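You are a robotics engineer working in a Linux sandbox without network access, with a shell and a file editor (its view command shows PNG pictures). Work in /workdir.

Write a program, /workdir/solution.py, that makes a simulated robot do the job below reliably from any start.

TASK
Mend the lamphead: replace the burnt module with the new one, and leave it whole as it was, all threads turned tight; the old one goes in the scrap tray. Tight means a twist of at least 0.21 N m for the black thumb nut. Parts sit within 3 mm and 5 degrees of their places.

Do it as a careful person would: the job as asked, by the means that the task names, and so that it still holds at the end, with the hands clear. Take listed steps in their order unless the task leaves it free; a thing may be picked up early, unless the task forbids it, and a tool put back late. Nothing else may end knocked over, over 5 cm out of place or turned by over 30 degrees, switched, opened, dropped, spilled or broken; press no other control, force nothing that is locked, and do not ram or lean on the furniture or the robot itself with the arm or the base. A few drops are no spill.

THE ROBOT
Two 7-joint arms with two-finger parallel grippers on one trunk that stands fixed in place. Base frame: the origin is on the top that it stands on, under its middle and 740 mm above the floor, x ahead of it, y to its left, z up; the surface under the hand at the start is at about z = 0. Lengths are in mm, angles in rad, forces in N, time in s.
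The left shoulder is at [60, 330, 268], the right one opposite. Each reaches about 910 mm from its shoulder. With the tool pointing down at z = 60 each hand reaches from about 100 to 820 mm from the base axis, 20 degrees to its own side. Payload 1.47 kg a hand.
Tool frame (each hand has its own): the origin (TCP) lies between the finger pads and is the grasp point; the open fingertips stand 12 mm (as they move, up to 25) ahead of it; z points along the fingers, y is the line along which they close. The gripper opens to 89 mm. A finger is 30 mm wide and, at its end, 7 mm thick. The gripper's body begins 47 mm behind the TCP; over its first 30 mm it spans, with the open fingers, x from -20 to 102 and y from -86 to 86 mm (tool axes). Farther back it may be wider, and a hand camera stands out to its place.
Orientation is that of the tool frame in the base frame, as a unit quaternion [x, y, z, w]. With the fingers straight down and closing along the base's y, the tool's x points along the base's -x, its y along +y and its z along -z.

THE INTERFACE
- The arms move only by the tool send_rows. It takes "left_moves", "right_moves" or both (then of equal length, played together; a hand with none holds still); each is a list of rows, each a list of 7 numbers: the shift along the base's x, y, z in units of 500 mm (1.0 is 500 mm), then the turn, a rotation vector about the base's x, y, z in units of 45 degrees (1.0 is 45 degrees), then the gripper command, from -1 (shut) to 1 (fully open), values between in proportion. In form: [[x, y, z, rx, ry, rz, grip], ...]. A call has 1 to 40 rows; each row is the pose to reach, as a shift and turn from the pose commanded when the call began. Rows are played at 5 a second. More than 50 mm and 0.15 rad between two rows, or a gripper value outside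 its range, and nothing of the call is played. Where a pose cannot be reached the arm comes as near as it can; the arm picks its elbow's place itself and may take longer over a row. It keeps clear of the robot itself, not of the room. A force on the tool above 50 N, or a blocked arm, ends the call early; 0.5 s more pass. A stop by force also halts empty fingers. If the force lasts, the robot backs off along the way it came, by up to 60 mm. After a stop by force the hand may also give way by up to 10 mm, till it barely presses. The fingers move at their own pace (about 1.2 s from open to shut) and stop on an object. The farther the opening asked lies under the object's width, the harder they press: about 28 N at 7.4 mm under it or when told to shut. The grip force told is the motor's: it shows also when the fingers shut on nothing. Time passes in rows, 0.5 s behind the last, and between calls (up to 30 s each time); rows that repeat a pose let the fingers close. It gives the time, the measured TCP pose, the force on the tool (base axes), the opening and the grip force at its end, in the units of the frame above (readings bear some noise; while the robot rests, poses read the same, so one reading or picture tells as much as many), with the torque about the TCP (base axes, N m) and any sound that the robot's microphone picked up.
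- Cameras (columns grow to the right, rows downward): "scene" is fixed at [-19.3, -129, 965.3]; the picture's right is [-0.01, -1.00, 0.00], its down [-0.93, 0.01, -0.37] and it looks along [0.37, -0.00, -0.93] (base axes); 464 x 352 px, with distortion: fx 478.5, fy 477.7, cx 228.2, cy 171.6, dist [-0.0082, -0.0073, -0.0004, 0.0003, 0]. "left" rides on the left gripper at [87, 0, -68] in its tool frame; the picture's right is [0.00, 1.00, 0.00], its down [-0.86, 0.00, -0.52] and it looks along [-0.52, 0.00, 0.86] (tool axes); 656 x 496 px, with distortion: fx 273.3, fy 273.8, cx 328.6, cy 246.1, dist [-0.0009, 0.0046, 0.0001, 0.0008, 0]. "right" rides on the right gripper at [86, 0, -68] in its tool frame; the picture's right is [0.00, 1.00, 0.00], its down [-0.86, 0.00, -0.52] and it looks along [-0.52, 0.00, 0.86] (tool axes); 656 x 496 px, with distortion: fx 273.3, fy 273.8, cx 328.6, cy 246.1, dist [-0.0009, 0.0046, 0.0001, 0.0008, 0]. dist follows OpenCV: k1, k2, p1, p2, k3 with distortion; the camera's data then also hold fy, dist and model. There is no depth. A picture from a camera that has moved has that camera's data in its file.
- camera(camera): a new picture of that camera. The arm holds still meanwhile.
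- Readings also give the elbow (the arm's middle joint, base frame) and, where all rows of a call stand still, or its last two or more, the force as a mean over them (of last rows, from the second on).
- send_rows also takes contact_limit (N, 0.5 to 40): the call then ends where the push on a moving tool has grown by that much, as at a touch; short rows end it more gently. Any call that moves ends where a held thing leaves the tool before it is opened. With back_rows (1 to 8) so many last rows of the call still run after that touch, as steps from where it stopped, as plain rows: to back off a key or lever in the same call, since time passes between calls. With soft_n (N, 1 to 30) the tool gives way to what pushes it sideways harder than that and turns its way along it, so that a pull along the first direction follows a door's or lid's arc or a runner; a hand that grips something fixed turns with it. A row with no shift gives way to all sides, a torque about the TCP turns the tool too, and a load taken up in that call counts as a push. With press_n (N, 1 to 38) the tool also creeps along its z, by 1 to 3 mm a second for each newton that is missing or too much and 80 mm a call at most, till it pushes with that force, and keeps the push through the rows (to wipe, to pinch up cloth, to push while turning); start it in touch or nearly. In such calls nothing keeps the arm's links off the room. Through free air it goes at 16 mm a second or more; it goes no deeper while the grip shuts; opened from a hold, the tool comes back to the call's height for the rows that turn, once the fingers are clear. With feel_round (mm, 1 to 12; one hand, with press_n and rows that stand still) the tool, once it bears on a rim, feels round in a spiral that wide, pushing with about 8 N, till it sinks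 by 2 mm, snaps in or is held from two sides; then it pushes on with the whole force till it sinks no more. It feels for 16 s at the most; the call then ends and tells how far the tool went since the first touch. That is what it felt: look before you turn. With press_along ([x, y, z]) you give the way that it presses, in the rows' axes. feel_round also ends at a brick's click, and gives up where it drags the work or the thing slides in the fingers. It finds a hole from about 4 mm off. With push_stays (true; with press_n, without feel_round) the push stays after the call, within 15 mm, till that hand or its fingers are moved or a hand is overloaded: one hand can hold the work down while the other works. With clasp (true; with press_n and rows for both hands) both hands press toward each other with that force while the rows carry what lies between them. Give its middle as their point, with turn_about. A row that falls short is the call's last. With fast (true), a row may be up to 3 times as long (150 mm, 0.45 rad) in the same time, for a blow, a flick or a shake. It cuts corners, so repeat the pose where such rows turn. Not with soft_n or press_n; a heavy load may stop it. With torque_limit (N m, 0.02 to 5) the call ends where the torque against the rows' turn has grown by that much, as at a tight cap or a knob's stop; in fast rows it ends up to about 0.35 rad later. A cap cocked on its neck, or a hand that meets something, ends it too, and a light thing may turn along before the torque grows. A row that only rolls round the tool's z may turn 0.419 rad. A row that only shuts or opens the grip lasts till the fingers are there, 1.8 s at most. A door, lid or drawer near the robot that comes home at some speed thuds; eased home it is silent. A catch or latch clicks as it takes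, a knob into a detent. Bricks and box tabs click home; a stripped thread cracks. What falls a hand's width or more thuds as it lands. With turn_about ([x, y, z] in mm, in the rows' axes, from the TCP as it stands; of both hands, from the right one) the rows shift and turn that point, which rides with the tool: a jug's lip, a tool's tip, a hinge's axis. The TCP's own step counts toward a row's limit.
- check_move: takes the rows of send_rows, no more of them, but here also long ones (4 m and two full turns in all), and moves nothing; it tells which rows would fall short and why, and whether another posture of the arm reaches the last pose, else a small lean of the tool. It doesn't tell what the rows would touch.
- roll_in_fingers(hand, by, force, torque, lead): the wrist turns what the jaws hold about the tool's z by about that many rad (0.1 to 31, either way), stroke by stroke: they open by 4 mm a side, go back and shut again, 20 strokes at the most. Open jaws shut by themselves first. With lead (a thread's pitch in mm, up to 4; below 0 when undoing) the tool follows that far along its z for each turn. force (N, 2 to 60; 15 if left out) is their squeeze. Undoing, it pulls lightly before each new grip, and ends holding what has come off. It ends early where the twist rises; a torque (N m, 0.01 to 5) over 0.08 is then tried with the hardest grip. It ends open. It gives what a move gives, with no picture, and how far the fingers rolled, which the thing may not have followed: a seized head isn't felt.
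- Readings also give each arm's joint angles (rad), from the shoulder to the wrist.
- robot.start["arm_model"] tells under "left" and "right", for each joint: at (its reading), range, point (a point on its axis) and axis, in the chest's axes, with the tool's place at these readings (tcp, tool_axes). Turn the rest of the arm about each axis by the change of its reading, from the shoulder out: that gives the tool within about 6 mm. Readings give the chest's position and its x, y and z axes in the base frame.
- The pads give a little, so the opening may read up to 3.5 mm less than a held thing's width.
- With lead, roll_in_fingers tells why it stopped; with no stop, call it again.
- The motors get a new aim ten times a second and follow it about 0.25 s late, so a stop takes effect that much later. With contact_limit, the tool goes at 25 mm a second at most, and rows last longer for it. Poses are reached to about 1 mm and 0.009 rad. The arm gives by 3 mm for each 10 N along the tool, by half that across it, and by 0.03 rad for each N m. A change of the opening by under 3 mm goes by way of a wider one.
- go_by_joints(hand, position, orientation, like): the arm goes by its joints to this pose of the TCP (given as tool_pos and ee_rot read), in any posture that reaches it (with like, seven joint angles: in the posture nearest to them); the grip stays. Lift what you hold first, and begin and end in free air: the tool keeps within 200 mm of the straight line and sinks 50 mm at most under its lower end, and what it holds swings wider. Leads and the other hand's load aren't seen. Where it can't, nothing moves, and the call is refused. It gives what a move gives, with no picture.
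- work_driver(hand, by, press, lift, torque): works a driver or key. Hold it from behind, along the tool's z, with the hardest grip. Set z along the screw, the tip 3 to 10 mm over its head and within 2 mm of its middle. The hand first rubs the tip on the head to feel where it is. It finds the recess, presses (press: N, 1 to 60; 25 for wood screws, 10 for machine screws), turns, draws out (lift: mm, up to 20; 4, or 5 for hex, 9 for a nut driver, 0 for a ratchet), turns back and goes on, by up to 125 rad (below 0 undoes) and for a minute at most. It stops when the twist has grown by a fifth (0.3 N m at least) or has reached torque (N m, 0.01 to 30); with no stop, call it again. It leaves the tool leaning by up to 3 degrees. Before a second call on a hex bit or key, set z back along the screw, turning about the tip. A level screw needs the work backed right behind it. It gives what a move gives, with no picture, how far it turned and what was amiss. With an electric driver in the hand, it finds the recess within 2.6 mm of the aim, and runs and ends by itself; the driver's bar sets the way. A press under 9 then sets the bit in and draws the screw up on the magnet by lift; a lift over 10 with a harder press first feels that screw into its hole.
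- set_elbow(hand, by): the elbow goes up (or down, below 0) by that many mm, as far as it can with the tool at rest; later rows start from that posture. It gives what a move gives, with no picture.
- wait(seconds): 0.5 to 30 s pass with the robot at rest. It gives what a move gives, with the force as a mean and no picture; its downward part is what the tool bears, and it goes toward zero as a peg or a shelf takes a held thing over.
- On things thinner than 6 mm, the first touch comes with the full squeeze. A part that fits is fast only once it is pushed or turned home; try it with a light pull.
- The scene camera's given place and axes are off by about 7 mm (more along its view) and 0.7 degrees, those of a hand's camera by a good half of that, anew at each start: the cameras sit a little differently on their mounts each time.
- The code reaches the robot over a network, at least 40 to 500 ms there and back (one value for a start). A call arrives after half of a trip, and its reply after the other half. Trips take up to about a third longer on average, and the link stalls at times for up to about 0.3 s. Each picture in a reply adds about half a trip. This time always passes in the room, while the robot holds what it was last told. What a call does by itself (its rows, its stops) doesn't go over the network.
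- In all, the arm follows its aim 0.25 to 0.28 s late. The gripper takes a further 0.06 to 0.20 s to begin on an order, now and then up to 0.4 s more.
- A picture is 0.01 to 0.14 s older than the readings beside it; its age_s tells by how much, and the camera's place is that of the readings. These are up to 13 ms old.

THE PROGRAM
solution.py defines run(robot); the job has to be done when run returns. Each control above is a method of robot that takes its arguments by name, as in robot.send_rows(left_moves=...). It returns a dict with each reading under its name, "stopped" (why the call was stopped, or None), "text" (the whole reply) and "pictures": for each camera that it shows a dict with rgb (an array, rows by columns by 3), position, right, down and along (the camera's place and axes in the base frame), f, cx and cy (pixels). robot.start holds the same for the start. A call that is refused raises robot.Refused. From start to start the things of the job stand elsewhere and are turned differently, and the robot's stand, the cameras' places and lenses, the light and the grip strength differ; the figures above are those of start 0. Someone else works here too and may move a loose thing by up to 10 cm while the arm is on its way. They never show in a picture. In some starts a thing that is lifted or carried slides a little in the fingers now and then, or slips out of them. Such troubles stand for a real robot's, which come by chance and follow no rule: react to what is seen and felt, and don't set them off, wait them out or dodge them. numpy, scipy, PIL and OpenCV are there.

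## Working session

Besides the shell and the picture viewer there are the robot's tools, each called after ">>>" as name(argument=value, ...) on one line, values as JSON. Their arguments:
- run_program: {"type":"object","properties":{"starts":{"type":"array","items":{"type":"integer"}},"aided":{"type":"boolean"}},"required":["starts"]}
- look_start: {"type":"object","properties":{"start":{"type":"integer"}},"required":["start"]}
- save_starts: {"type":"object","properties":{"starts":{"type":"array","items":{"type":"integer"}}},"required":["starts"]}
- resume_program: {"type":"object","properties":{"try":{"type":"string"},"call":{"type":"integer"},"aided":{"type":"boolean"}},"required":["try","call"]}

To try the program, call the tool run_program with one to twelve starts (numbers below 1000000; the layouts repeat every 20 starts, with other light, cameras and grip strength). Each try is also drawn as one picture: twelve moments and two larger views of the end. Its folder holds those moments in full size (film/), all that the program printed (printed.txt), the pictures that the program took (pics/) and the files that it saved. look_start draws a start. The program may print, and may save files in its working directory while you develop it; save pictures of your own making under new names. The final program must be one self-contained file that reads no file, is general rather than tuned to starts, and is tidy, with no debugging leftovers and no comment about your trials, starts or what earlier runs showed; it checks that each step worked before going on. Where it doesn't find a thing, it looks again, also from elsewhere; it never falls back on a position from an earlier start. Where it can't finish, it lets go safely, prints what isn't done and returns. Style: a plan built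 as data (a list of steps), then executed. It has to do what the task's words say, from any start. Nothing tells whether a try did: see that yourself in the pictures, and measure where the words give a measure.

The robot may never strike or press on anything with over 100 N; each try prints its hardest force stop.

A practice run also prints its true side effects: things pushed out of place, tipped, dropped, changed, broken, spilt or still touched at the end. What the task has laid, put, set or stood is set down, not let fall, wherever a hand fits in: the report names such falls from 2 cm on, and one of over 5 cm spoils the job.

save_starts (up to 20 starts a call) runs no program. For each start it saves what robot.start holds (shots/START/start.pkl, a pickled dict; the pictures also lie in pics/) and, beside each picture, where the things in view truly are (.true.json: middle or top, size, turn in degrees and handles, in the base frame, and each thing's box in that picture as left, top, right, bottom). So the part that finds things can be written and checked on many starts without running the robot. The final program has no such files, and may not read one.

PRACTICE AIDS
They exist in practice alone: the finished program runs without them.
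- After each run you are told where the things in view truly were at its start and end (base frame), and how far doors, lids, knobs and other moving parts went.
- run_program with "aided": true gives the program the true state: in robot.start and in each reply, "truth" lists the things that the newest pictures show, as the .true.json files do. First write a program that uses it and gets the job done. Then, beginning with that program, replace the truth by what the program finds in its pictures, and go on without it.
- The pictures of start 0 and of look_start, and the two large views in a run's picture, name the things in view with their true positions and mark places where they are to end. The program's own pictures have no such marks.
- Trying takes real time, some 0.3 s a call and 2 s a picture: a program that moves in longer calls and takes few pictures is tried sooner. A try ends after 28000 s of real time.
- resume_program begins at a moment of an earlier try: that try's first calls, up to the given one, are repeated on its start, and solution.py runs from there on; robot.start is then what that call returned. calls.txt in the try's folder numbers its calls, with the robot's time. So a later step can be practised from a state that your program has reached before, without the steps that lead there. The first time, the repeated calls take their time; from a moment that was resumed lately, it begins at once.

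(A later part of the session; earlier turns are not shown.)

```bash
cd /workdir; cat src/c_arm.py src/d_bench.py
```

```text
# ---------------------------------------------------------------- moving

def gripper_points(opening):
    """Points on the underside of the gripper, its camera and the wrist, in the hand's frame."""
    inner, tip = opening / 2, fingertip(opening)
    profile = ((0, -tip), (8, -tip), (15, 0), (28, 18), (35, 33))
    fingers = [(x, side * (inner + y), z) for x in (-15, 0, 15) for side in (-1, 1) for y, z in profile]
    return np.r_[fingers, slab(-20, 20, inner + 42, 47), slab(-104, -20, 25, 47),
                 slab(-110, 45, 75, 77), slab(-80, 80, 80, 170)]


class Arm:
    def __init__(self, robot, name):
        self.robot, self.name, self.reply = robot, name, robot.start
        self.side = 1 if name == "left" else -1
        self.shoulder = frame(60, 330 * self.side)
        self.parking = frame(330, 600 * self.side, 380, -self.side * PI / 2)
        self.camera = Camera(inv(self.pose) @ camera_pose(robot.start["pictures"][name]))
        self.grip = 1.0
        self.load = None      # the thing that it holds
        self.hold = None      # and that thing's pose in the hand

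    def read(self, key):
        return np.array(self.reply[f"{self.name}_{key}"], float)

    @property
    def pose(self):
        pose = frame(*self.read("tool_pos"))
        pose[:3, :3] = Rotation.from_quat(self.read("ee_rot")).as_matrix() * (-1, 1, -1)
        return pose

    @property
    def opening(self):
        return float(self.read("opening"))

    def look(self):
        return View(self.camera, self.robot.camera(camera=self.name)["pictures"][self.name], self.pose, self.opening)

    def bearing(self, pose):
        x, y = (pose - self.shoulder)[:2, 3]
        return np.arctan2(y, x)

    def winding(self, pose):
        """How far the wrist is wound at a pose: 0 with the camera away from the shoulder."""
        return wrap(self.bearing(pose) - yaw_of(pose) + PI)

    def wound(self, pose, winding):
        """The upright hand at this place with the wrist wound so far."""
        return frame(*pose[:3, 3], self.bearing(pose) + PI - winding)

    def turn_to(self, goal):
        """The turn about the upright that leads to the goal without passing the wrist's end."""
        here, joint = self.pose, -self.side * self.read("joint angles")[6]
        winding = joint + wrap(self.winding(here) - joint)
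        return wrap(self.bearing(goal) - self.bearing(here)) + winding - self.winding(goal)

    def rows(self, start, poses):
        rows, turn = [], np.zeros(3)
        for pose in poses:
            shift, short = np.split(gap(start, pose), 2)
            long = short * (1 - 2 * PI / (norm(short) + 1e-9))
            turn = long if norm(long - turn) < norm(short - turn) and norm(turn) > 1 else short
            rows.append([*(shift / 500).tolist(), *(turn / (PI / 4)).tolist(), self.grip])
        return {f"{self.name}_moves": rows}

    def can_follow(self, poses):
        try:
            return "fall short" not in self.robot.check_move(**self.rows(self.pose, poses))["text"]
        except self.robot.Refused:
            return False

    def move(self, *waypoints, step=30.0, **limits):
        """Go through the waypoints; gives why the move was stopped, if it was."""
        poses = [self.pose]
        for goal in waypoints:
            start, way = poses[-1], gap(poses[-1], goal)
            count = int(max(norm(way[:3]) / step, norm(way[3:]) / 0.14)) + 1
            poses += [shifted(start, way * (i + 1) / count) for i in range(count)]
        poses.append(poses[-1])
        for first in range(0, len(poses) - 1, 21):
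            self.reply = self.robot.send_rows(**self.rows(poses[first], poses[first + 1:first + 22]), **limits)
            self.check_load()
            if self.reply["stopped"]:
                return self.reply["stopped"]
            miss = gap(self.pose, poses[first:first + 22][-1])
            if norm(miss[:3]) > 10 or norm(miss[3:]) > 0.1:
                raise Trouble(f"the {self.name} hand fell short of its goal")
        return None

    def go(self, *waypoints, **manner):
        """A move through free air."""
        stopped = self.move(*waypoints, **manner)
        if stopped:
            raise Trouble(f"the {self.name} hand was stopped: {stopped}")

    def settle(self, goal, tolerance=0.35):
        """Go to a pose close by, and correct until the readings agree with it."""
        for gain in (1.0, 0.8, 0.8, 0.7, 0.7, 0.6):
            miss = gap(self.pose, goal)
            if norm(miss * (1, 1, 0.4, 30, 60, 90)) < tolerance * 1.4:
                return
            self.go(shifted(self.pose, miss * gain), step=12)

    def feel_to(self, goal, limit, step=4.0):
        """Move slowly toward a pose; tells whether a touch ended the move."""
        return bool(self.move(goal, step=step, contact_limit=limit))

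    def lift(self, height):
        """Draw the hand straight up, easing past whatever rubs."""
        top = self.pose[2, 3] + height
        for _ in range(4):
            if not self.feel_to(raised(self.pose, top - self.pose[2, 3]), 14, step=5):
                return
        raise Trouble(f"the {self.name} hand is caught and cannot rise")

    def spread(self, opening):
        """Ask for an opening; the fingers follow during the next move."""
        self.grip = float(np.clip(opening / 44.5 - 1, -1, 1))

    def set_fingers(self, opening):
        self.spread(opening)
        self.reply = self.robot.send_rows(**self.rows(self.pose, [self.pose] * 3))

    def close_on(self, thing):
        self.set_fingers(0)
        if abs(self.opening - thing.shape.width + 0.5) > 3:
            found = self.opening
            self.set_fingers(thing.shape.width + 16)
            raise Trouble(f"the fingers shut to {found:.0f} mm, not on the {thing.name}")
        self.take_up(thing)

    def take_up(self, thing):
        """Note that the thing is held; the pads have centred it and turned it square to them."""
        hold = inv(self.pose) @ thing.pose
        square = wrap(yaw_of(hold), thing.shape.symmetry) if thing.shape.symmetry else 0
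        self.hold = frame(yaw=-square) @ hold
        self.hold[1, 3] = 0
        self.load, thing.place = thing, "hand"

    def release(self, place):
        thing, self.load = self.load, None
        thing.place, thing.pose = place, self.pose @ self.hold
        self.set_fingers(thing.shape.width + 14)

    def check_load(self):
        thing = self.load
        if thing:
            thing.pose = self.pose @ self.hold
            if self.opening < thing.shape.width - 5:
                self.load, thing.place = None, "lost"
                raise Trouble(f"the {thing.name} slipped out of the fingers")

    def roll(self, by, torque):
        """Turn a nut along its thread; gives how far the fingers rolled and why they stopped."""
        self.reply = self.robot.roll_in_fingers(hand=self.name, by=by, force=15, torque=torque,
                                                lead=float(np.copysign(THREAD_PITCH, by)))
        self.spread(self.opening if self.opening > NUT.width + 4 else 0)
        return abs(self.reply.get("fingers rolled", 0)), self.reply["stopped"] or ""

    def raise_elbow(self):
        self.reply = self.robot.set_elbow(hand=self.name, by=300)
        self.check_load()


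# ---------------------------------------------------------------- the bench

CELL = 5.0
GROUND = lattice(np.arange(0, 800, CELL), np.arange(-800, 800, CELL), 0)
HOVER = 42.0                  # height over a grasp from which the hand takes its last look


class Bench:
    """What is known of the table and of all that stands on it."""

    def __init__(self):
        self.things = {thing.name: thing for thing in (
            Thing("first nut", NUT, (STUDS[0], 90.0)),
            Thing("second nut", NUT, (STUDS[1], 90.0)),
            Thing("hood", HOOD, (0.0, 79.0)),
            Thing("lens plate", LENS, (0.0, 70.0)),
            Thing("reflector", REFLECTOR, (0.0, 58.0)),
            Thing("burnt module", BURNT),
            Thing("new module", MODULE, place="table"),
            Thing("scrap tray", TRAY, place="table"))}
        self.lamp = None
        self.leaflet = None
        self.bare = None      # the cells of GROUND where the bare table has been seen

    def seat(self, thing):
        return self.lamp @ frame(thing.seat[0], 0, thing.seat[1])

    def set_lamp(self, hood):
        self.lamp = upright(hood, 0)
        for thing in self.things.values():
            if thing.seat and thing.place == "lamp":
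                thing.pose = self.seat(thing)

    def bodies(self, skip):
        yield from ROBOT_BODY
        if self.leaflet is not None:
            yield self.leaflet, LEAFLET
        if self.lamp is not None:
            yield from ((self.lamp @ frame(x), shape) for x, shape in LAMP_BODY)
        for thing in self.things.values():
            if thing.pose is not None and thing.place not in ("hand", "lost") and thing not in skip:
                yield thing.pose, thing.shape

    def heights(self, points, margin, skip=()):
        """The height of what stands within the margin of each point."""
        top = np.zeros(points.shape[:-1])
        for pose, shape in self.bodies(skip):
            x, y, _ = np.moveaxis(carry(inv(upright(pose, 0)), points), -1, 0)
            height = np.minimum(shape.height, shape.slope * np.maximum(y + shape.width / 2 + margin, 0.01))
            top = np.maximum(top, np.where(shape.depth(x, y) < margin, pose[2, 3] + height, 0))
        return top

    def screen(self, skip):
        """A test for points that lie under other things, or behind them as seen from an eye."""
        def screened(eye, points):
            hidden = self.heights(points, 4, skip) > max(points[0, 0, 2] - 12, 0)
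            for z in (25, 40, 55, 75, 100, 150, 220):
                if points[0, 0, 2] < z < eye[2]:
                    hidden |= self.heights(points + (eye - points) * (z - points[..., 2:]) / (eye[2] - points[..., 2:]), 3, skip) > z
            return hidden
        return screened

    def is_clear(self, hand, opening, skip):
        """Whether the gripper keeps off everything at this pose."""
        points = carry(hand, gripper_points(opening))
        tops = self.heights(points, 4, skip)
        return np.all(points[:, 2] > np.where(tops > 0, tops + 4, 0))

    def route(self, arm, goal, bow):
        """Waypoints to the goal, or to a place over it, that keep the hand and its load over everything."""
        here, turn = arm.pose, arm.turn_to(goal)
        body = gripper_points(arm.opening if arm.load else max(arm.opening, 44.5 * (arm.grip + 1)))
        if arm.load:
            shape = arm.load.shape
            body = np.r_[body, carry(arm.hold, slab(-shape.length / 2, shape.length / 2, shape.width / 2, 0))]
        leans = [gap(np.eye(4), frame(yaw=-yaw_of(pose)) @ pose) * (0, 0, 0, 1, 1, 1) for pose in (here, goal)]
        count = int(np.clip(max((apart(here, goal) + bow) / 25, abs(turn) / 0.13), 1, 34))
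        poses, needs = [], []
        for share in np.linspace(0, 1, count + 1):
            x, y = here[:2, 3] + share * (goal - here)[:2, 3]
            pose = frame(x + bow * np.sin(PI * share), y, 0, yaw_of(here) + share * turn)
            poses.append(pose @ twist(leans[0] + share * (leans[1] - leans[0])))
            points = carry(poses[-1], body)
            needs.append(np.max(np.maximum(self.heights(points, 12), 20) + 16 - points[:, 2]))
        line = np.linspace(here[2, 3], goal[2, 3], count + 1)
        zs = np.maximum(ndimage.maximum_filter1d(needs, 3), line.min() if arm.load else line)
        zs[0], zs[-1] = max(zs[0], line[0]), max(zs[-1], line[-1])
        zs = np.minimum(np.maximum.accumulate(zs), np.maximum.accumulate(zs[::-1])[::-1])
        if zs.max() > 480:
            return None
        return [raised(pose, z) for pose, z in zip(poses, zs)] + [raised(poses[-1], max(needs[-1], line[-1]))]

    def spots(self, arm, taker):
        """Poses for the arm's load on bare table where the taker can get at it again, the best first."""
        thing, shape = arm.load, arm.load.shape
        free = self.bare & (self.heights(GROUND, 4) == 0)
        room = ndimage.distance_transform_edt(np.pad(free, 1))[1:-1, 1:-1] * CELL
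        places = GROUND[::4, ::4].reshape(-1, 3)
        cost = norm(places - self.lamp[:3, 3], axis=1)
        for user in {arm, taker}:
            cost += 4 * np.maximum(abs(norm(places - user.shoulder[:3, 3], axis=1) - 420) - 100, 0)
        bearings = np.arctan2(*(places - arm.shoulder[:3, 3]).T[1::-1])
        choices = []
        for yaw in np.arange(12) * PI / 6:
            spine = carry(frame(yaw=yaw), lattice(np.linspace(-0.5, 0.5, 7) * (shape.length - shape.width), [0], 0))
            cells = (places + spine - GROUND[0, 0])[..., :2] / CELL
            around = ndimage.map_coordinates(room, np.moveaxis(cells, -1, 0), order=1).min(0) - shape.width / 2
            winding = abs(wrap(bearings - yaw + yaw_of(arm.hold) + PI))
            total = cost - 2.5 * np.minimum(around, 85) + 30 * winding
            choices += [(total[i], i, yaw) for i in np.flatnonzero((around > 32) & (winding < 2.1))]
        offered = []
        for _, i, yaw in sorted(choices):
            pose = frame(*places[i], yaw)
            if all(apart(pose, other) > 50 for other in offered) and self.is_clear(pose @ inv(arm.hold), shape.width + 30, [thing]):
                offered.append(pose)
                yield pose
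            if len(offered) == 8:
                return

    def block(self, pose, shape):
        """Keep this part of the table out of use."""
        x, y, _ = np.moveaxis(carry(inv(upright(pose, 0)), GROUND), -1, 0)
        self.bare &= shape.depth(x, y) > 10
```

```bash
cd /workdir; cat src/e_job.py
```

```text
# ---------------------------------------------------------------- the job

class Job:
    def __init__(self, robot):
        self.arms = [Arm(robot, "left"), Arm(robot, "right")]
        self.main, self.helper = self.arms
        self.bench = Bench()
        self.things = self.bench.things

    # ---- getting about

    def approach(self, arm, goals, hover=0.0):
        """Go to the height `hover` over the first of the goals that is in reach; gives that goal."""
        for goal in goals:
            self.make_way_for(arm)
            for bow in (0, 70, 150):
                route = self.bench.route(arm, raised(goal, hover), bow)
                if route and arm.can_follow(route + [goal] * bool(hover)):
                    arm.go(*route)
                    return goal
        return None

    def reach(self, arm, goals, what, hover=0.0):
        goal = self.approach(arm, goals, hover)
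        if goal is None:
            raise Trouble(f"the {arm.name} hand finds no way to {what}")
        return goal

    def park(self, arm):
        if norm(gap(arm.pose, arm.parking)[:3]) > 20:
            route = self.bench.route(arm, arm.parking, 0)
            if route is None or not arm.can_follow(route):
                arm.go(raised(arm.pose, max(0, 300 - arm.pose[2, 3])))
                route = self.bench.route(arm, arm.parking, 100)
            if route is None:
                raise Trouble(f"the {arm.name} hand finds no way aside")
            arm.go(*route, step=45)

    def make_way_for(self, arm):
        self.park(self.helper if arm is self.main else self.main)

    def handy(self, arm, poses):
        """Those of the hand's poses that its wrist allows, the handiest first."""
        poses = [pose for pose in poses if abs(arm.winding(pose)) < 2.75 and apart(pose, arm.shoulder) < 780]
        return sorted(poses, key=lambda pose: abs(arm.winding(pose)) + 0.3 * abs(arm.turn_to(pose)))

    # ---- looking

    def look_at(self, arm, pose, height, aside=0.0):
        """A picture of a place from about this height; aside turns the hand from its handiest heading."""
        radius = np.clip(apart(pose, arm.shoulder), 270, 590)
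        stand = arm.shoulder @ frame(yaw=arm.bearing(pose)) @ frame(radius, 0, height)
        stand[0, 3] = max(stand[0, 3], 190)
        first = np.clip(arm.winding(arm.pose), -1.4, 1.4) + aside
        windings = [wrap(first + more, 4.6) for more in (0, -0.8, 0.8, -1.6, 1.6)]
        self.reach(arm, (arm.wound(stand, w) @ frame(x=25) for w in windings), "a view")
        return arm.look()

    def sight(self, thing, view, reach, floor=0.0):
        """Whether the view shows the thing near its last place; if so, its pose is renewed."""
        shape, skip = thing.shape, [thing] + [self.things["scrap tray"]] * (floor == TRAY_FLOOR)
        pose, score = search([view], shape, upright(thing.pose, floor), reach, self.bench.screen(skip))
        if score < 0.45:
            return False
        if shape is not TRAY:
            pose, support = refine_level([view], shape, pose)
            if support < 0.45:
                return False
        thing.pose = pose
        return True

    def find(self, thing, arm=None):
        """Look for a loose thing: at its last place, then from higher up and from other sides."""
        arm = arm or self.main
        for height, reach, aside in ((150, 130, 0), (190, 200, 1.5), (250, 280, 1.5), (300, 450, 1.5), (300, 450, 1.5)):
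            if self.sight(thing, self.look_at(arm, thing.pose, height, aside), reach):
                thing.place = "table"
                return
        raise Trouble(f"the {thing.name} is nowhere to be seen")

    def retrace(self, thing):
        """Find a part that has slipped out of the fingers."""
        seat = self.bench.seat(thing)
        if apart(thing.pose, seat) < 4 and thing.pose[2, 3] < (STUD_TOP if thing.seat[1] > NEST_FLOOR else NEST_FLOOR + 6):
            thing.place, thing.pose = "lamp", seat
        else:
            self.find(thing)

    def check_hold(self, arm):
        """Measure how the load sits in the hand; gives how far it has slid, in mm at its ends."""
        shape, view = arm.load.shape, arm.look()
        spread = (4, 0.1, 3, 0.002, 0.1, 0.003) if shape.length > 100 else (4, 0.01, 0.05, 1e-5, 1e-5, 1e-5)
        lean = gap(np.eye(4), frame(yaw=-yaw_of(arm.hold)) @ arm.hold)[3:]
        square = frame(*arm.hold[:3, 3], 0) @ twist([0, 0, 0, *carry(frame(yaw=yaw_of(arm.hold)), lean)])
        pose, support = refine([view], shape, view.hand @ square, spread, reach=16)
        if support < 0.45:
            return np.inf
        change = gap(square, inv(view.hand) @ pose)
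        arm.hold = inv(view.hand) @ pose @ inv(square) @ arm.hold
        return norm(change[:3]) + norm(change[3:]) * shape.length / 2

    # ---- picking up and setting down

    def grasps(self, arm, thing, leans, shifts=(0,)):
        """Poses of the open hand round a loose thing that touch nothing else."""
        shape = thing.shape
        for shift in shifts:
            for lean in leans:
                low = 15 * np.sin(abs(lean)) * 0.8 - (shape.grip - fingertip(shape.width)) * (lean != 0) * 0.3
                tips = twist([0, 0, shape.grip - fingertip(shape.width) + low, 0, lean, 0]) @ frame(z=fingertip(shape.width))
                hands = [thing.pose @ frame(x=shift, yaw=turn) @ tips for turn in shape.turns()]
                hands = [hand for hand in self.handy(arm, hands) if self.bench.is_clear(hand, shape.width + 22, [thing])]
                yield from hands[:3]

    def take(self, thing, arm, leans=(0,), shifts=(0,)):
        """Pick a loose thing up; False where this hand cannot get at it."""
        for _ in range(5):
            arm.spread(thing.shape.width + 22)
            grasp = self.approach(arm, self.grasps(arm, thing, leans, shifts), HOVER)
            if grasp is None:
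                return False
            expected = thing.pose
            if not self.sight(thing, arm.look(), 110):
                self.find(thing, arm)
            elif apart(expected, thing.pose) < 8 and abs(yaw_of(inv(expected) @ thing.pose)) < 0.15:
                grasp = thing.pose @ inv(expected) @ grasp
                arm.settle(raised(grasp, 22), 0.7)
                if arm.feel_to(grasp, 4):
                    raise Trouble(f"the fingers met something beside the {thing.name}")
                arm.close_on(thing)
                self.check_hold(arm)
                arm.lift(12)
                return True
        raise Trouble(f"the {thing.name} does not keep its place")

    def hand_over(self, thing, taker):
        """Move a thing that the taker cannot grasp squarely to a place where it can."""
        giver = self.helper if taker is self.main else self.main
        leans = (0.25, -0.25, 0.45, -0.45)
        shifts = (0, 45, -45) if thing.shape.length > 100 else (0,)
        for arm, manner in ((giver, (0,)), (taker, (0, *leans)), (giver, (0, *leans))):
            if self.take(thing, arm, manner, shifts):
                return self.lay_aside(arm, taker)
        raise Trouble(f"neither hand can get at the {thing.name}")

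    def fetch(self, thing, arm):
        """Get a loose thing squarely into this hand."""
        if thing.place == "lost":
            self.retrace(thing)
        if thing.place == "lamp":
            self.unscrew(thing) if thing.shape is NUT else self.lift_off(thing)
        if thing.place == "table" and not self.take(thing, arm):
            self.find(thing)
            self.hand_over(thing, arm)
            if not self.take(thing, arm):
                raise Trouble(f"the {arm.name} hand cannot get at the {thing.name}")

    def set_down(self, arm, hand, place):
        """Lower the load by touch to where it should rest, and let go of it there."""
        arm.settle(raised(hand, arm.pose[2, 3] - hand[2, 3]), 1.5)
        arm.feel_to(raised(hand, fingertip(arm.opening) - 6 - hand[2, 3]), 3)
        early = arm.pose[2, 3] - hand[2, 3]
        if early > 7:
            self.bench.block(hand, arm.load.shape)
            arm.hold = raised(arm.hold, -min(early, 8))
            raise Trouble(f"the {arm.load.name} met something on the way down")
        thing = arm.load
        arm.release(place)
        thing.pose = upright(thing.pose, TRAY_FLOOR if place == "tray" else 0)
        arm.go(raised(arm.pose, HOVER + 10))

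    def lay_aside(self, arm, taker):
        thing = arm.load
        spots = (spot @ inv(arm.hold) for spot in self.bench.spots(arm, taker))
        spot = self.reach(arm, spots, f"a free place for the {thing.name}", hover=20) @ arm.hold
        if thing.shape.length > 100:
            self.check_hold(arm)
        self.set_down(arm, spot @ inv(arm.hold), "table")
        if not self.sight(thing, arm.look(), 60):
            self.find(thing, arm)

    # ---- at the lamphead

    def lower_over(self, thing, hands):
        """Bring the open fingers round a part that sits in the lamphead."""
        arm = self.main
        arm.spread(thing.shape.width + 16)
        grasp = self.reach(arm, hands, f"the {thing.name}", hover=20)
        arm.settle(raised(grasp, 20), 0.5)
        if arm.feel_to(grasp, 5):
            raise Trouble(f"the fingers met something beside the {thing.name}")

    def across_lamp(self, poses):
        """Of a part's poses, those at which the fingers close across the lamphead."""
        return [pose for pose in poses if abs(np.sin(yaw_of(pose) - yaw_of(self.bench.lamp))) < 0.5]

    def lift_off(self, thing):
        arm = self.main
        hands = [thing.pose @ frame(z=thing.shape.grip, yaw=turn) for turn in thing.shape.turns()]
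        self.lower_over(thing, self.handy(arm, self.across_lamp(hands)))
        arm.close_on(thing)
        arm.lift(STUD_TOP + 8 - thing.pose[2, 3] if thing.shape.length > 100 else 22)

    def at_stud(self, nut):
        """Poses of the hand round a nut that sits on its stud."""
        grasp = self.bench.seat(nut) @ frame(z=NUT.grip)
        return [self.main.wound(grasp, winding) for winding in (0, 0.7, -0.7, 1.4, -1.4)]

    def unscrew(self, nut):
        arm = self.main
        self.lower_over(nut, self.at_stud(nut))
        for _ in range(7):
            _, stopped = arm.roll(-31, torque=0.6)
            if stopped and abs(arm.opening - NUT.width) < 3:
                nut.pose = arm.pose @ frame(z=NUT_FREE - arm.pose[2, 3])
                arm.take_up(nut)
                arm.lift(16)
                return self.unwind(arm)
            if stopped:
                break
        raise Trouble(f"the {nut.name} does not come off ({stopped or 'it turns on and on'})")

    def unwind(self, arm):
        """Turn the wrist back after rolling and bring the elbow up again."""
        self.approach(arm, [arm.wound(arm.pose, 0)])
        arm.raise_elbow()

    def bring_over_seat(self, thing, seats, entry):
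        """Carry the load to just over the height `entry` at its seat; gives the pose that it is to have."""
        arm = self.main
        hands = [upright(seat, entry) @ inv(arm.hold) for seat in seats]
        seat = self.reach(arm, hands, f"the seat of the {thing.name}", hover=12) @ arm.hold
        if self.check_hold(arm) > (14 if thing.shape.length > 100 else 1.2):
            raise Trouble(f"the {thing.name} has slid in the fingers")
        return upright(seat, thing.seat[1])

    def underside(self):
        return (self.main.pose @ self.main.hold)[2, 3]

    # ---- the steps of the plan

    def survey(self):
        """Look the table over from both sides and find the things on it."""
        bench, views = self.bench, []
        for arm in self.arms:
            arm.go(upright(arm.pose, arm.parking[2, 3]))
        for arm in self.arms:
            self.park(arm)
        for arm in self.arms:
            own = [arm.look()] if apart(arm.pose, arm.parking) < 20 else []
            for x, y, yaw in ((350, 330, -PI / 2), (350, 100, PI), (300, 50, PI / 2)):
                x += np.random.default_rng(len(views) + int(arm.reply["time_s"])).uniform(-20, 20)
                if self.approach(arm, [frame(x, y * arm.side, arm.parking[2, 3], yaw * arm.side)]) is not None:
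                    own.append(arm.look())
            arm.camera.learn_table(own)
            views += own
        bare = np.any([(value > 0.5) & seen for value, seen in (overhead(view, "table", GROUND) for view in views)], 0)
        bench.bare = ~ndimage.binary_opening(~bare)
        leaflet, score = find_leaflet(GROUND, bench.bare)
        bench.leaflet = leaflet if score > 0.7 else None
        for name, z in (("hood", self.things["hood"].seat[1]), ("scrap tray", 0), ("new module", 0)):
            thing = self.things[name]
            pose, score = search(views, thing.shape, frame(350, 0, z, -PI / 2), 620, bench.screen([thing]) if not z else None)
            if score < 0.35:
                raise Trouble(f"the {name} is nowhere to be seen")
            thing.pose = pose
            if z:
                bench.set_lamp(pose)
        module = self.things["new module"].pose
        self.main, self.helper = sorted(self.arms, key=lambda arm: apart(arm.shoulder, bench.lamp) + 0.1 * apart(arm.shoulder, module))

    def measure_lamp(self):
        """Find the lamphead's exact pose, and the camera's error with it, from views all round the hood."""
        arm, hood = self.main, self.things["hood"]
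        arm.spread(89)
        views = []
        wide = [frame(60 * (-1) ** (i // 2), 0, 200, i * PI / 4) for i in range(8)]
        close = [frame(0, 0, 150 if i % 2 else 112, i * PI / 2) for i in range(4)]
        for stands, order in ((wide, 1), (close, -1)):
            hands = [self.bench.lamp @ stand for stand in stands]
            for hand in sorted(self.handy(arm, hands), key=lambda hand: order * arm.winding(hand)):
                if self.approach(arm, [hand]) is not None:
                    views.append(arm.look())
            if len(views) < 4:
                raise Trouble("too few views of the lamphead are in reach")
            pose, support = refine_level(views, HOOD, hood.pose, reach=16, calibrate=True)
            if support < 0.6:
                raise Trouble("the hood's outline does not fit the pictures")
            self.bench.set_lamp(pose)
        arm.camera.doubt = 0.01

    def remove(self, name):
        """Take a nut or a plate off the lamphead and lay it on the table."""
        thing = self.things[name]
        if thing.place == "lost":
            self.retrace(thing)
        if thing.place != "table":
            self.fetch(thing, self.main)
            self.lay_aside(self.main, self.main)

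    def nest_brightness(self):
        """How white the tops of the three modules are."""
        arm, lamp = self.main, self.bench.lamp
        arm.spread(70)
        self.reach(arm, self.handy(arm, [lamp @ frame(z=150, yaw=yaw) @ frame(x=45) for yaw in np.arange(4) * PI / 2]), "a view of the modules")
        view = arm.look()
        rim = np.array([(x, y, NEST_FLOOR + MODULE.height) for x in (-13, 0, 13) for y in (-13, 0, 13) if x or y])
        return [np.median(view.sample(view.measure("white"), carry(lamp @ frame(x), rim))) for x in NESTS]

    def spot_burnt(self):
        whiteness = self.nest_brightness()
        darkest, second = np.sort(whiteness)[:2]
        if darkest > 0.2 or second < 0.5:
            raise Trouble("the modules do not show which one is burnt")
        burnt = self.things["burnt module"]
        burnt.seat = self.things["new module"].seat = (NESTS[int(np.argmin(whiteness))], NEST_FLOOR)
        burnt.pose = self.bench.seat(burnt)

    def scrap(self, name):
        """Take the burnt module out and set it down in the scrap tray."""
        thing, tray = self.things[name], self.things["scrap tray"]
        for arm in (self.main, self.helper):
            if self.main.load and arm is self.helper:
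                self.lay_aside(self.main, arm)
            self.fetch(thing, arm)
            for _ in range(4):
                floors = [tray.pose @ frame(z=TRAY_FLOOR, yaw=turn) @ inv(arm.hold) for turn in np.arange(8) * PI / 4]
                hand = self.approach(arm, self.handy(arm, floors)[:3], hover=75)
                if hand is None:
                    break
                expected = tray.pose
                if not self.sight(tray, arm.look(), 110):
                    self.find(tray, arm)
                elif apart(expected, tray.pose) < 8:
                    self.set_down(arm, hand, "tray")
                    return self.check_scrapped(thing, arm)
        raise Trouble("neither hand can get at the scrap tray")

    def check_scrapped(self, thing, arm):
        tray = self.things["scrap tray"]
        view = self.look_at(arm, thing.pose, 140)
        if not self.sight(tray, view, 110):
            self.find(tray, arm)
            view = arm.look()
        thing.pose = upright(tray.pose, TRAY_FLOOR)
        if not self.sight(thing, view, 50, TRAY_FLOOR) or TRAY.depth(*(inv(tray.pose) @ thing.pose)[:2, 3]) > -12:
            thing.place = "lost"
            raise Trouble(f"the {thing.name} is not to be seen in the tray")

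    def nest(self, name):
        """Set the new module into the empty nest."""
        arm, thing = self.main, self.things[name]
        self.remove(name)
        self.fetch(thing, arm)
        hands = [self.bench.seat(thing) @ frame(yaw=turn) @ inv(arm.hold) for turn in MODULE.turns()]
        seats = [hand @ arm.hold for hand in self.handy(arm, self.across_lamp(hands))]
        seat = self.bring_over_seat(thing, seats, NEST_FLOOR + MODULE.height)
        hand = seat @ inv(arm.hold)
        arm.settle(raised(hand, MODULE.height + 4))
        arm.feel_to(raised(hand, -3), 4, step=2.5)
        if NEST_FLOOR + 1.5 < self.underside() < NEST_FLOOR + 7:
            arm.move(arm.pose, press_n=8, feel_round=3)
        if self.underside() > NEST_FLOOR + 2.5:
            raise Trouble(f"the {name} does not go down into its nest")
        arm.release("lamp")
        thing.pose = seat
        arm.lift(35)
        thing.pose, support = refine_level([arm.look()], MODULE, seat)
        if support < 0.45 or apart(thing.pose, seat) > 1.8 or abs(yaw_of(inv(seat) @ thing.pose)) > 0.06:
            raise Trouble(f"the {name} does not sit squarely in its nest")

    def stack(self, name):
        """Thread a plate onto the two studs and lower it to its seat, the way round it was."""
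        arm, thing = self.main, self.things[name]
        self.fetch(thing, arm)
        seats = [self.bench.seat(thing) @ frame(yaw=turn) for turn in thing.shape.turns()]
        seat = self.bring_over_seat(thing, [s for s in seats if self.handy(arm, [s @ inv(arm.hold)])], STUD_TOP)
        for along, across in ((0, 0), (0, 0), (1.2, 0), (-1.2, 0), (0, 1.2), (0, -1.2)):
            hand = seat @ frame(along, across) @ inv(arm.hold)
            arm.settle(raised(hand, STUD_TOP + 4 - thing.seat[1]))
            arm.feel_to(raised(hand, STUD_TOP - 8 - thing.seat[1]), 9, step=2)
            height = STUD_TOP + 1
            while thing.seat[1] + 0.8 < self.underside() < height - 2.5:
                height = self.underside()
                arm.feel_to(raised(arm.pose, thing.seat[1] - 3 - height), 9)
            if self.underside() < thing.seat[1] + 2.2:
                arm.release("lamp")
                thing.pose = seat
                return arm.lift(18)
            arm.lift(STUD_TOP + 14 - self.underside())
            if self.check_hold(arm) > 14:
                break
        raise Trouble(f"the {name} does not go onto the studs")

    def start_nut(self, nut):
        """Set a nut onto the beginning of its stud's thread."""
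        arm = self.main
        self.fetch(nut, arm)
        seat = self.bring_over_seat(nut, [hand @ arm.hold for hand in self.at_stud(nut)], STUD_TOP)
        over = upright(self.bench.seat(nut), STUD_TOP + 3) @ frame(yaw=yaw_of(seat) - yaw_of(self.bench.lamp))
        for along, across in ((0, 0), (0.9, 0), (-0.9, 0), (0, 0.9), (0, -0.9), (1.8, 0), (-1.8, 0)):
            hand = over @ frame(along, across) @ inv(arm.hold)
            arm.settle(hand, 0.3)
            arm.feel_to(raised(hand, -13), 5, step=1.5)
            if self.underside() < STUD_TOP - 4.5:
                nut.place, nut.pose, arm.load = "lamp", upright(over, self.underside()), None
                return
            arm.lift(hand[2, 3] - arm.pose[2, 3])
        raise Trouble(f"the {nut.name} does not go onto its stud")

    def screw_on(self, name):
        """Put a nut on its stud and turn it down until it is tight on the hood."""
        arm, nut = self.main, self.things[name]
        self.remove(name)
        self.start_nut(nut)
        left, stopped = (STUD_TOP - 4 - nut.seat[1]) / THREAD_PITCH * 2 * PI, ""
        for _ in range(7):
            rolled, stopped = arm.roll(float(np.clip(left, 1, 31)), TIGHT)
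            left -= rolled
            if stopped or left < 0.5:
                break
        if "torque" not in stopped:
            raise Trouble(f"the {name} did not come tight ({stopped or 'the twist never rose'})")
        arm.lift(25)
        self.unwind(arm)
        seat = self.bench.seat(nut)
        nut.pose, support = refine([arm.look()], NUT, raised(seat, 1), (0.2, 0.2, 4, 1e-5, 1e-5, 1e-5), reach=12)
        if support < 0.4 or abs(nut.pose[2, 3] - seat[2, 3]) > 2:
            raise Trouble(f"the {name} has stopped short of the hood")

    def check_tight(self, name):
        """Try a nut once more: it must bear the full twist without turning on."""
        arm, nut = self.main, self.things[name]
        self.lower_over(nut, self.at_stud(nut))
        for _ in range(3):
            rolled, stopped = arm.roll(1.5, TIGHT)
            if "torque" in stopped and rolled < 0.25:
                arm.lift(25)
                return self.unwind(arm)
        raise Trouble(f"the {name} does not bear the twist")

    def inspect(self):
        """See that the hood sits in its place and that the burnt module still lies in the tray."""
        hood, tray = self.things["hood"], self.things["scrap tray"]
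        self.main.spread(89)
        views = [self.look_at(self.main, hood.pose, 190, aside) for aside in (0, 1.5)]
        pose, support = refine(views, HOOD, self.bench.seat(hood), (3, 3, 3, 0.03, 0.03, 0.05))
        miss = gap(self.bench.seat(hood), pose)
        if support < 0.6 or norm(miss[:3]) > 2.5 or norm(miss[3:]) > 0.04:
            raise Trouble("the hood does not sit in its place")

    def clear_hands(self):
        for arm in self.arms:
            self.park(arm)

    # ---- after trouble

    def recover(self):
        """Get the hands free of the work, and empty, so that the step can begin anew."""
        for arm in self.arms:
            if not arm.load and arm.opening < 5:
                arm.set_fingers(40)
            if arm.pose[2, 3] < 150:
                on_lamp = arm.load and self.bench.heights(arm.pose[None, :3, 3], 20)[0] > 50
                arm.lift(max(20, STUD_TOP + 10 - (arm.pose @ arm.hold)[2, 3]) if on_lamp else 25)
            if arm.load:
                self.lay_aside(arm, self.main)

    def let_go(self):
        """Put down whatever is held where it is, and move the hands off."""
        for arm in self.arms:
            if arm.load:
                arm.feel_to(raised(arm.pose, -(arm.pose @ arm.hold)[2, 3] - 5), 3)
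                arm.release("lost")
        self.clear_hands()


PLAN = [
    ("find the things on the table", Job.survey),
    ("measure the lamphead", Job.measure_lamp),
    ("unscrew the first nut", Job.remove, "first nut"),
    ("unscrew the second nut", Job.remove, "second nut"),
    ("take the hood off", Job.remove, "hood"),
    ("take the lens plate off", Job.remove, "lens plate"),
    ("take the reflector off", Job.remove, "reflector"),
    ("tell which module is burnt", Job.spot_burnt),
    ("put the burnt module in the scrap tray", Job.scrap, "burnt module"),
    ("set the new module in", Job.nest, "new module"),
    ("put the reflector back", Job.stack, "reflector"),
    ("put the lens plate back", Job.stack, "lens plate"),
    ("put the hood back", Job.stack, "hood"),
    ("screw the first nut on", Job.screw_on, "first nut"),
    ("screw the second nut on", Job.screw_on, "second nut"),
    ("check that the first nut is tight", Job.check_tight, "first nut"),
    ("check that the second nut is tight", Job.check_tight, "second nut"),
    ("look the lamphead over", Job.inspect),
    ("move the hands clear", Job.clear_hands),
]
ATTEMPTS = 6


def attempt(robot, what, action, *arguments):
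    """Whether an action went through; says what was amiss if not."""
    try:
        action(*arguments)
    except (Trouble, robot.Refused) as trouble:
        print(f"{what}: {trouble}")
        return False
    return True


def run(robot):
    job = Job(robot)
    for number, (what, step, *arguments) in enumerate(PLAN):
        for _ in range(ATTEMPTS):
            if attempt(robot, what, step, job, *arguments):
                break
            any(attempt(robot, "free the hands", job.recover) for _ in range(3))
        else:
            attempt(robot, "let go", job.let_go)
            print("Not done: " + "; ".join(what for what, *_ in PLAN[number:]))
            return
    print("Done: the lamphead is mended, both nuts are tight and the burnt module is in the scrap tray.")
```

```bash
cd /workdir; cat dev/debug.py dev/build.sh dev/lg.sh dev/sub.py dev/vt.py dev/t6.py; ls; ls runs 2>/dev/null | tail -20; ls tries 2>/dev/null | tail -30; nproc
```

```text
# ================================================================ development logging
import pickle as _pk, time as _tm, sys as _sys, traceback as _tb
_LOG = open("log.txt", "w")
_STATE = {"n": 0, "job": None, "t": 0}
def _log(*a):
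    print(f"[{_STATE['t']:.0f}]", *a, file=_LOG); _LOG.flush()
def _p(pose):
    if pose is None: return "None"
    lean = np.degrees(gap(np.eye(4), frame(yaw=-yaw_of(pose)) @ pose)[3:5])
    return f"({pose[0,3]:.1f},{pose[1,3]:.1f},{pose[2,3]:.1f} y{np.degrees(yaw_of(pose)):.1f} l{lean[0]:.1f},{lean[1]:.1f})"
def _fmt(x):
    if isinstance(x, np.ndarray) and x.shape == (4, 4): return _p(x)
    if isinstance(x, (Thing, Arm)): return x.name
    if isinstance(x, Shape): return x.tone
    if isinstance(x, View): return f"view{x.n}"
    if isinstance(x, (float, np.floating)): return f"{x:.2f}"
    if isinstance(x, (tuple, list)) and len(x) < 4: return "[" + " ".join(map(_fmt, x)) + "]"
    if isinstance(x, (str, int, bool, np.bool_)) or x is None: return str(x)[:200]
    return "."
def _trace(owner, name):
    f = owner[name] if isinstance(owner, dict) else getattr(owner, name)
    def g(*a, **k):
        r = f(*a, **k)
        extra = ""
        if a and isinstance(a[0], Arm):
            m = a[0]; _STATE["t"] = m.reply["time_s"]
            extra = f" @{_p(m.pose)} op{m.opening} F{m.read('ft_force').tolist()} j{m.read('joint angles').round(1).tolist()}" + (f" STOP {m.reply['stopped'][:140]}" if m.reply["stopped"] else "")
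            if name == "move": a = (a[0], a[-1])
        if name == "check_hold": extra = " hold" + _p(a[1].hold)
        _log(name, *[_fmt(x) for x in a], "->", _fmt(r), extra)
        return r
    if isinstance(owner, dict): owner[name] = g
    else: setattr(owner, name, g)
for _n in ("move", "roll", "set_fingers", "raise_elbow"): _trace(Arm, _n)
for _n in ("check_hold", "sight", "nest_brightness"): _trace(Job, _n)
for _n in ("search", "refine", "find_leaflet"): _trace(globals(), _n)
def _look(self):
    o = self.robot.camera(camera=self.name)
    v = View(self.camera, o["pictures"][self.name], self.pose, self.opening)
    _STATE["n"] += 1; v.n = _STATE["n"]
    pic = dict(o["pictures"][self.name]); pic["rgb"] = cv2.imencode(".png", pic["rgb"])[1]
    _pk.dump({"picture": pic, "hand": v.hand, "opening": self.opening, "camera": vars(self.camera), "truth": o.get("truth"), "hold": self.hold if self.load else None,
              "load": self.load and self.load.name}, open(f"v{v.n:03d}.pkl", "wb"))
    near = [f"{t['name']}{t['centre']}y{t['yaw']}t{t['tilt']}" for t in o.get("truth") or [] if "centre" in t and (t["tilt"] > 3 or np.hypot(*(np.array(t["centre"][:2]) - v.hand[:2, 3])) < 130 and not (t["centre"][2] in (51, 64, 77, 84, 85, 99) and abs(t["centre"][0] % 50 - 25) > 22 and v.hand[2, 3] > 0))]
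    _log("look", self.name, v.n, _p(v.hand), *near)
    return v
Arm.look = _look
def _can(self, poses):
    try: t = self.robot.check_move(**self.rows(self.pose, poses))["text"]
    except self.robot.Refused as e: t = "fall short REFUSED " + str(e)
    if "fall short" in t: _log("  no way", self.name, _p(poses[-1]), len(poses), t[:170])
    return "fall short" not in t
Arm.can_follow = _can
def attempt(robot, what, action, *arguments):
    _log("=====", what)
    try:
        action(*arguments)
    except (Trouble, robot.Refused) as trouble:
        print(f"[{_STATE['t']:.0f}] {what}: {str(trouble)[:200]}"); _log("!!!!!", what, trouble)
        if "slipped" in str(trouble):
            j = arguments[0] if arguments else action.__self__
            for m in j.arms:
                if m.pose[2, 3] < 300:
                    _log("   slip at", _p(m.pose), m.opening, m.reply["text"][:400].replace("\n", " | "), [k for k in m.reply if "sound" in k and m.reply[k]])
                    for t in j.things.values():
                        if t.place == "lost": _log("   lost", t.name, _p(t.pose))
        return False
    if what == "measure the lamphead":
        j = arguments[0]; print(j.main.name, "lamp", _p(j.bench.lamp)); _log("camera", gap(np.eye(4), j.main.camera.error).round(4), _p(j.bench.lamp))
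    return True
_run = run
def run(robot):
    try: _run(robot)
    except Exception as e:
        _log(_tb.format_exc()); print("CRASH", repr(e), _tb.extract_tb(e.__traceback__)[-1][1:3])
#!/bin/bash
cd /workdir
cat src/a_geometry.py src/b_vision.py src/c_arm.py src/d_bench.py src/e_job.py > final.py
if [ "$1" = final ]; then cp final.py solution.py; else cat final.py dev/debug.py $1 > solution.py; fi
python3 -m py_compile solution.py && wc -l solution.py
#!/bin/bash
# lg.sh run from to : compact log
awk -v a=$2 -v b=$3 '{t=substr($1,2,length($1)-2)+0; if(t>=a&&t<=b)print}' /workdir/runs/$1/log.txt | sed -E 's/ j\[[^]]*\]//; s/stopped in row [0-9]+ \((left|right) hand\): the force on the tool changed by as much as was asked; the commanded pose now lies on the row.s line, as far along as the tool got/TOUCH/; s/ STOP .*//; s/ l-?0\.0,-?0\.0//g; s/(left|right) //; s/black thumb nut/nut/g; s/\.0([],y])/\1/g' | cut -c1-${4:-200}
def sub(path,a,b,count=1):
    s=open(path).read(); assert a in s,(path,a); open(path,'w').write(s.replace(a,b,count))
G,V,A,B,J,D=['/workdir/'+p for p in ('src/a_geometry.py','src/b_vision.py','src/c_arm.py','src/d_bench.py','src/e_job.py','dev/debug.py')]
import sys,pickle,time
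exec(open('/workdir/src/a_geometry.py').read()+open('/workdir/src/b_vision.py').read())
def handpose(r,n):
    p=frame(*r[n+'_tool_pos']);p[:3,:3]=Rotation.from_quat(r[n+'_ee_rot']).as_matrix()*[-1,1,-1];return p
def cams(s):
    d=pickle.load(open(f'/workdir/shots/{s}/start.pkl','rb'))
    return {n:Camera(inv(handpose(d,n))@camera_pose(d['pictures'][n])) for n in ('left','right')}
def mk(o,C):
    if isinstance(o,str): o=pickle.load(open(o,'rb'))
    n=list(o['pictures'])[0];v=View(C[n],o['pictures'][n],camera_pose(o['pictures'][n])@inv(C[n].seat),o.get('reading',{n+'_opening':89})[n+'_opening']);v.o=o;v.n=n;return v
def survey(s,run='013'):
    C=cams(s);V=[mk(o,C) for o in pickle.load(open(f'/workdir/runs/{run}_start{s}/survey.pkl','rb')) if o['cam']!='scene']
    for n in C: C[n].learn_table([v for v in V if v.n==n])
    return C,V
def tr(views,name,low=None):
    T=[t for v in views for t in v.o['truth'] if t['name']==name and (low is None or (t['centre'][2]<20)==low)]
    return [frame(*t['centre'][:2],t['foot_top_z'][0],np.radians(t['yaw'])) for t in T]
def err(p,t,sym=PI):
    g=gap(t,p);return f"{g[0]:.2f} {g[1]:.2f} {g[2]:.2f} yaw {np.degrees(wrap(yaw_of(p)-yaw_of(t),sym or 1e-9)):.2f}"
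def draw(v,shape=None,pose=None,mask=True):
    im=v.rgb.astype(np.uint8)[:,:,::-1].copy()
    if mask: im[cv2.morphologyEx(v.clear,cv2.MORPH_GRADIENT,np.ones((2,2)))>0]=(0,255,255)
    if shape is not None:
        P,f,a,c=edges(v,shape,pose,3)
        for q in v.project(carry(pose,shape.outline()[0])): cv2.circle(im,tuple(int(k) for k in q.round()),0,(0,0,255))
        for q in f: cv2.circle(im,tuple(int(k) for k in q.round()),1,(0,255,0))
    return im
def mont(ims,cols,sc=1,out='/workdir/dev/m.png'):
    ims=[cv2.resize(i,None,fx=sc,fy=sc,interpolation=cv2.INTER_AREA) for i in ims]
    while len(ims)%cols: ims.append(ims[0]*0)
    cv2.imwrite(out,np.vstack([np.hstack(ims[i:i+cols]) for i in range(0,len(ims),cols)]))
def lv(run,n):
    d=pickle.load(open(f'/workdir/runs/{run}/v{n:03d}.pkl','rb'))
    p=dict(d['picture']);p['rgb']=cv2.imdecode(p['rgb'],1)
    c=Camera(**d['camera']);v=View(c,p,d['hand'] if 'hand' in d else camera_pose(p)@inv(c.seat),d['opening']);v.d=d;v.n=n;return v
def crop(im,v,point,half=90,sc=3):
    c=v.project(np.array(point,float)).round().astype(int)
    im=cv2.copyMakeBorder(im,half,half,half,half,cv2.BORDER_CONSTANT)
    return cv2.resize(im[c[1]:c[1]+2*half,c[0]:c[0]+2*half],None,fx=sc,fy=sc,interpolation=cv2.INTER_CUBIC)
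def grey(v,name): return cv2.cvtColor((np.clip(v.measure(name)*0.7+0.2,0,1)*255).astype(np.uint8),cv2.COLOR_GRAY2BGR)
exec(open('/workdir/dev/vt.py').read())
ims=[]
for a in sys.argv[3:]:
    run,n=a.split(':');v=lv(run,int(n));ims.append(v.rgb.astype(np.uint8)[:,:,::-1])
mont(ims,int(sys.argv[1]),float(sys.argv[2]))
__pycache__
dev
final.py
pics
runs
shots
solution.py
src
start0
015_start2
015_start3
015_start4
015_start5
015_start6
015_start7
015_start8
015_start9
016_start1
016_start12
016_start16
016_start19
016_start2
016_start3
016_start4
016_start5
016_start6
016_start7
016_start8
016_start9
2
```

```bash
cd /workdir; ls runs/016_start4 | grep -v '^v[0-9]'; for r in 014_start0 014_start2 016_start2 016_start4 016_start16; do echo "== $r"; grep -n -A3 "slipped" runs/$r/log.txt | cut -c1-520 | head -12; done
```

```text
calls.txt
film
film.png
log.txt
pics
printed.txt
solution.py
== 014_start0
== 014_start2
110:[529] !!!!! take the hood off the hood slipped out of the fingers
111-[529] ===== free the hands
112-[534] set_fingers left 40 -> None  @(250.2,100.8,134.7 y91.1 l0.2,-0.1) op40.2 F[-0.3, 0.3, 1.1] j[0.5, -0.5, 0.4, 2.8, 0.2, 0.9, -0.8]
113-[536] move left (250.2,100.8,159.7 y91.1 l0.2,-0.1) -> None  @(250.3,101.1,159.7 y91.1 l0.2,-0.1) op40.2 F[-0.6, 0.6, -0.1] j[0.5, -0.5, 0.3, 2.7, 0.2, 1.0, -0.8]
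== 016_start2
101:[532] !!!!! take the hood off the hood slipped out of the fingers
102-[532]    slip at (317.6,235.1,116.1 y136.0 l0.1,-0.3) 11.6 time_s: 535.2 | left_tool_pos: [317.6, 235.1, 116.1] | left_ee_rot: [0.927, -0.375, -0.003, 0.0] | left_ft_force: [-0.2, 0.0, -1.0] | left_wrist_torque: [-0.02, -0.02, 0.0] | left_opening: 11.6 | left_grip_force: 1.4 | left_joint angles: [0.429, -0.515, -0.084, 2.862, -0.058, 0.799, -0.37] | left_elbow: [-27.7, 375.0, 547.0] | right_tool_pos: [329.6, -600.5, 379.1] | right_ee_rot: [0.707, -0.707, 0.001, -0.001] | right []
103-[532]    lost hood (317.6,235.1,92.7 y-44.0 l-0.3,0.3)
104-[532] ===== free the hands
--
122:[552] !!!!! take the lens plate off the lens plate slipped out of the fingers
123-[552]    slip at (297.5,212.8,143.6 y112.8 l0.1,0.2) 14.4 time_s: 555.5 | left_tool_pos: [297.5, 212.8, 143.6] | left_ee_rot: [0.833, -0.553, 0.001, 0.002] | left_ft_force: [0.3, 0.4, -0.3] | left_wrist_torque: [0.01, 0.03, 0.0] | left_opening: 14.4 | left_grip_force: 0.8 | left_joint angles: [0.55, -0.639, -0.098, 2.852, -0.068, 0.925, -0.661] | left_elbow: [-52.3, 405.6, 533.8] | right_tool_pos: [329.7, -600.4, 379.1] | right_ee_rot: [0.707, -0.707, 0.001, -0.001] | right_f []
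124-[552]    lost lens plate (297.1,213.7,119.4 y-67.2 l-0.5,-0.4)
125-[552] ===== free the hands
== 016_start4
96:[556] !!!!! take the hood off the hood slipped out of the fingers
97-[556]    slip at (180.9,-20.4,64.9 y-119.8 l0.1,0.1) 12.6 time_s: 580.8 | left_tool_pos: [329.8, 599.8, 380.3] | left_ee_rot: [0.708, 0.706, 0.001, -0.001] | left_ft_force: [-0.5, -0.2, -0.3] | left_wrist_torque: [-0.03, 0.02, -0.01] | left_opening: 88.7 | left_grip_force: 0.1 | left_joint angles: [-0.541, -0.321, -0.195, 1.923, -0.063, 1.531, 0.843] | left_elbow: [17.5, 318.3, 564.1] | right_tool_pos: [180.9, -20.4, 64.9] | right_ee_rot: [0.865, 0.501, 0.001, 0.0] | right_ft []
98-[556]    lost hood (181.1,-20.0,36.4 y-119.8 l-0.1,0.2)
99-[556] ===== free the hands
--
235:[801] !!!!! put the lens plate back the lens plate slipped out of the fingers
236-[801]    slip at (306.6,-314.1,144.9 y-133.0 l-0.0,-0.1) 6.4 time_s: 805.3 | left_tool_pos: [329.6, 600.0, 380.3] | left_ee_rot: [0.708, 0.706, 0.001, -0.001] | left_ft_force: [0.2, -0.3, 1.0] | left_wrist_torque: [0.01, 0.02, 0.07] | left_opening: 88.7 | left_grip_force: 0.0 | left_joint angles: [-0.541, -0.321, -0.195, 1.923, -0.063, 1.531, 0.843] | left_elbow: [17.5, 318.3, 564.1] | right_tool_pos: [306.6, -314.1, 144.9] | right_ee_rot: [0.917, 0.399, -0.001, 0.0] | right_ft_ []
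237-[801]    lost lens plate (305.9,-314.8,119.3 y-133.0 l-0.2,-0.1)
238-[801] ===== free the hands
== 016_start16
104:[549] !!!!! take the hood off the hood slipped out of the fingers
105-[549]    slip at (161.4,127.7,105.2 y-113.5 l-0.4,-0.6) 0.0 time_s: 552.1 | left_tool_pos: [331.0, 598.7, 378.7] | left_ee_rot: [0.709, 0.705, 0.004, 0.0] | left_ft_force: [0.8, -0.8, 0.2] | left_wrist_torque: [0.04, 0.02, 0.01] | left_opening: 88.9 | left_grip_force: 0.0 | left_joint angles: [-0.482, -0.328, -0.239, 1.932, -0.077, 1.524, 0.86] | left_elbow: [16.3, 321.7, 563.8] | right_tool_pos: [161.4, 127.7, 105.2] | right_ee_rot: [0.836, 0.548, -0.006, 0.0] | right_ft_force []
106-[549]    lost hood (160.5,125.9,81.6 y-113.5 l-0.2,-0.6)
107-[549] ===== free the hands
```

```bash
cd /workdir; cat runs/016_start4/printed.txt | cut -c1-400; grep -h "check_hold" runs/01[46]_start*/log.txt | awk '{ if ($6+0>1.5 || $6=="inf") print }' | cut -c1-140 | head -40
```

```text
right lamp (300.0,-199.9,0.0 y-89.9 l0.0,0.0)
[556] take the hood off: the hood slipped out of the fingers
[801] put the lens plate back: the lens plate slipped out of the fingers
[1137] screw the second nut on: the second nut has slid in the fingers
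Done: the lamphead is mended, both nuts are tight and the burnt module is in the scrap tray.
[548] check_hold . right -> 4.32  hold(-0.7,-0.5,-27.9 y0.0 l0.1,-0.7)
[573] check_hold . right -> 4.35  hold(1.6,-0.3,-27.8 y0.2 l0.2,1.3)
[655] check_hold . right -> 3.39  hold(0.5,-0.5,-27.3 y0.1 l-0.1,0.8)
[938] check_hold . right -> 2.21  hold(2.1,0.1,-28.1 y-0.1 l0.6,-0.2)
[769] check_hold . right -> 3.34  hold(-0.4,-4.5,-27.6 y-0.6 l0.4,0.1)
[801] check_hold . right -> 1.91  hold(-0.4,-2.8,-28.5 y-1.5 l-0.0,0.2)
[832] check_hold . right -> 1.89  hold(-0.5,-2.8,-28.3 y-1.0 l0.2,0.0)
[897] check_hold . right -> 1.64  hold(-1.0,-0.2,-24.5 y179.2 l0.0,-0.3)
[908] check_hold . right -> 1.51  hold(-1.0,-0.2,-24.7 y178.5 l-0.0,-0.2)
[1481] check_hold . right -> inf  hold(0.0,0.0,-27.5 y-0.0 l0.0,0.0)
[1529] check_hold . right -> inf  hold(0.0,0.0,-27.5 y-0.0 l0.0,0.0)
[1577] check_hold . right -> inf  hold(0.0,0.0,-27.5 y-0.0 l0.0,0.0)
[1616] check_hold . right -> inf  hold(0.0,0.0,-27.5 y-0.0 l0.0,0.0)
[552] check_hold . right -> 4.55  hold(0.3,-0.1,-28.4 y-0.1 l-0.1,-0.4)
[663] check_hold . right -> 4.92  hold(-0.3,-0.1,-29.6 y-0.3 l-0.2,0.3)
[599] check_hold . left -> 1.94  hold(-0.3,-0.1,-24.7 y179.9 l0.0,-0.5)
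[683] check_hold . left -> 3.37  hold(-2.7,-0.1,-25.9 y-179.9 l0.2,0.4)
[583] check_hold . left -> 1.83  hold(0.4,-0.0,-24.1 y179.9 l-0.3,-0.6)
[686] check_hold . right -> 2.59  hold(45.2,-0.5,-25.8 y-0.2 l0.1,-0.3)
[755] check_hold . left -> 2.30  hold(-0.1,-0.0,-24.5 y179.5 l-0.4,-0.7)
[556] check_hold . right -> 5.92  hold(-0.4,-0.1,-28.5 y0.1 l-0.1,0.1)
[611] check_hold . right -> 3.78  hold(-0.1,-0.0,-27.1 y0.1 l-0.2,-0.3)
[839] check_hold . right -> 5.96  hold(1.4,-0.0,-24.1 y0.3 l0.0,-26.3)
[866] check_hold . right -> 6.22  hold(-3.9,-0.0,-19.4 y0.1 l0.0,0.1)
[1137] check_hold . right -> 2.90  hold(3.6,0.0,-27.1 y-0.2 l-0.1,0.3)
```

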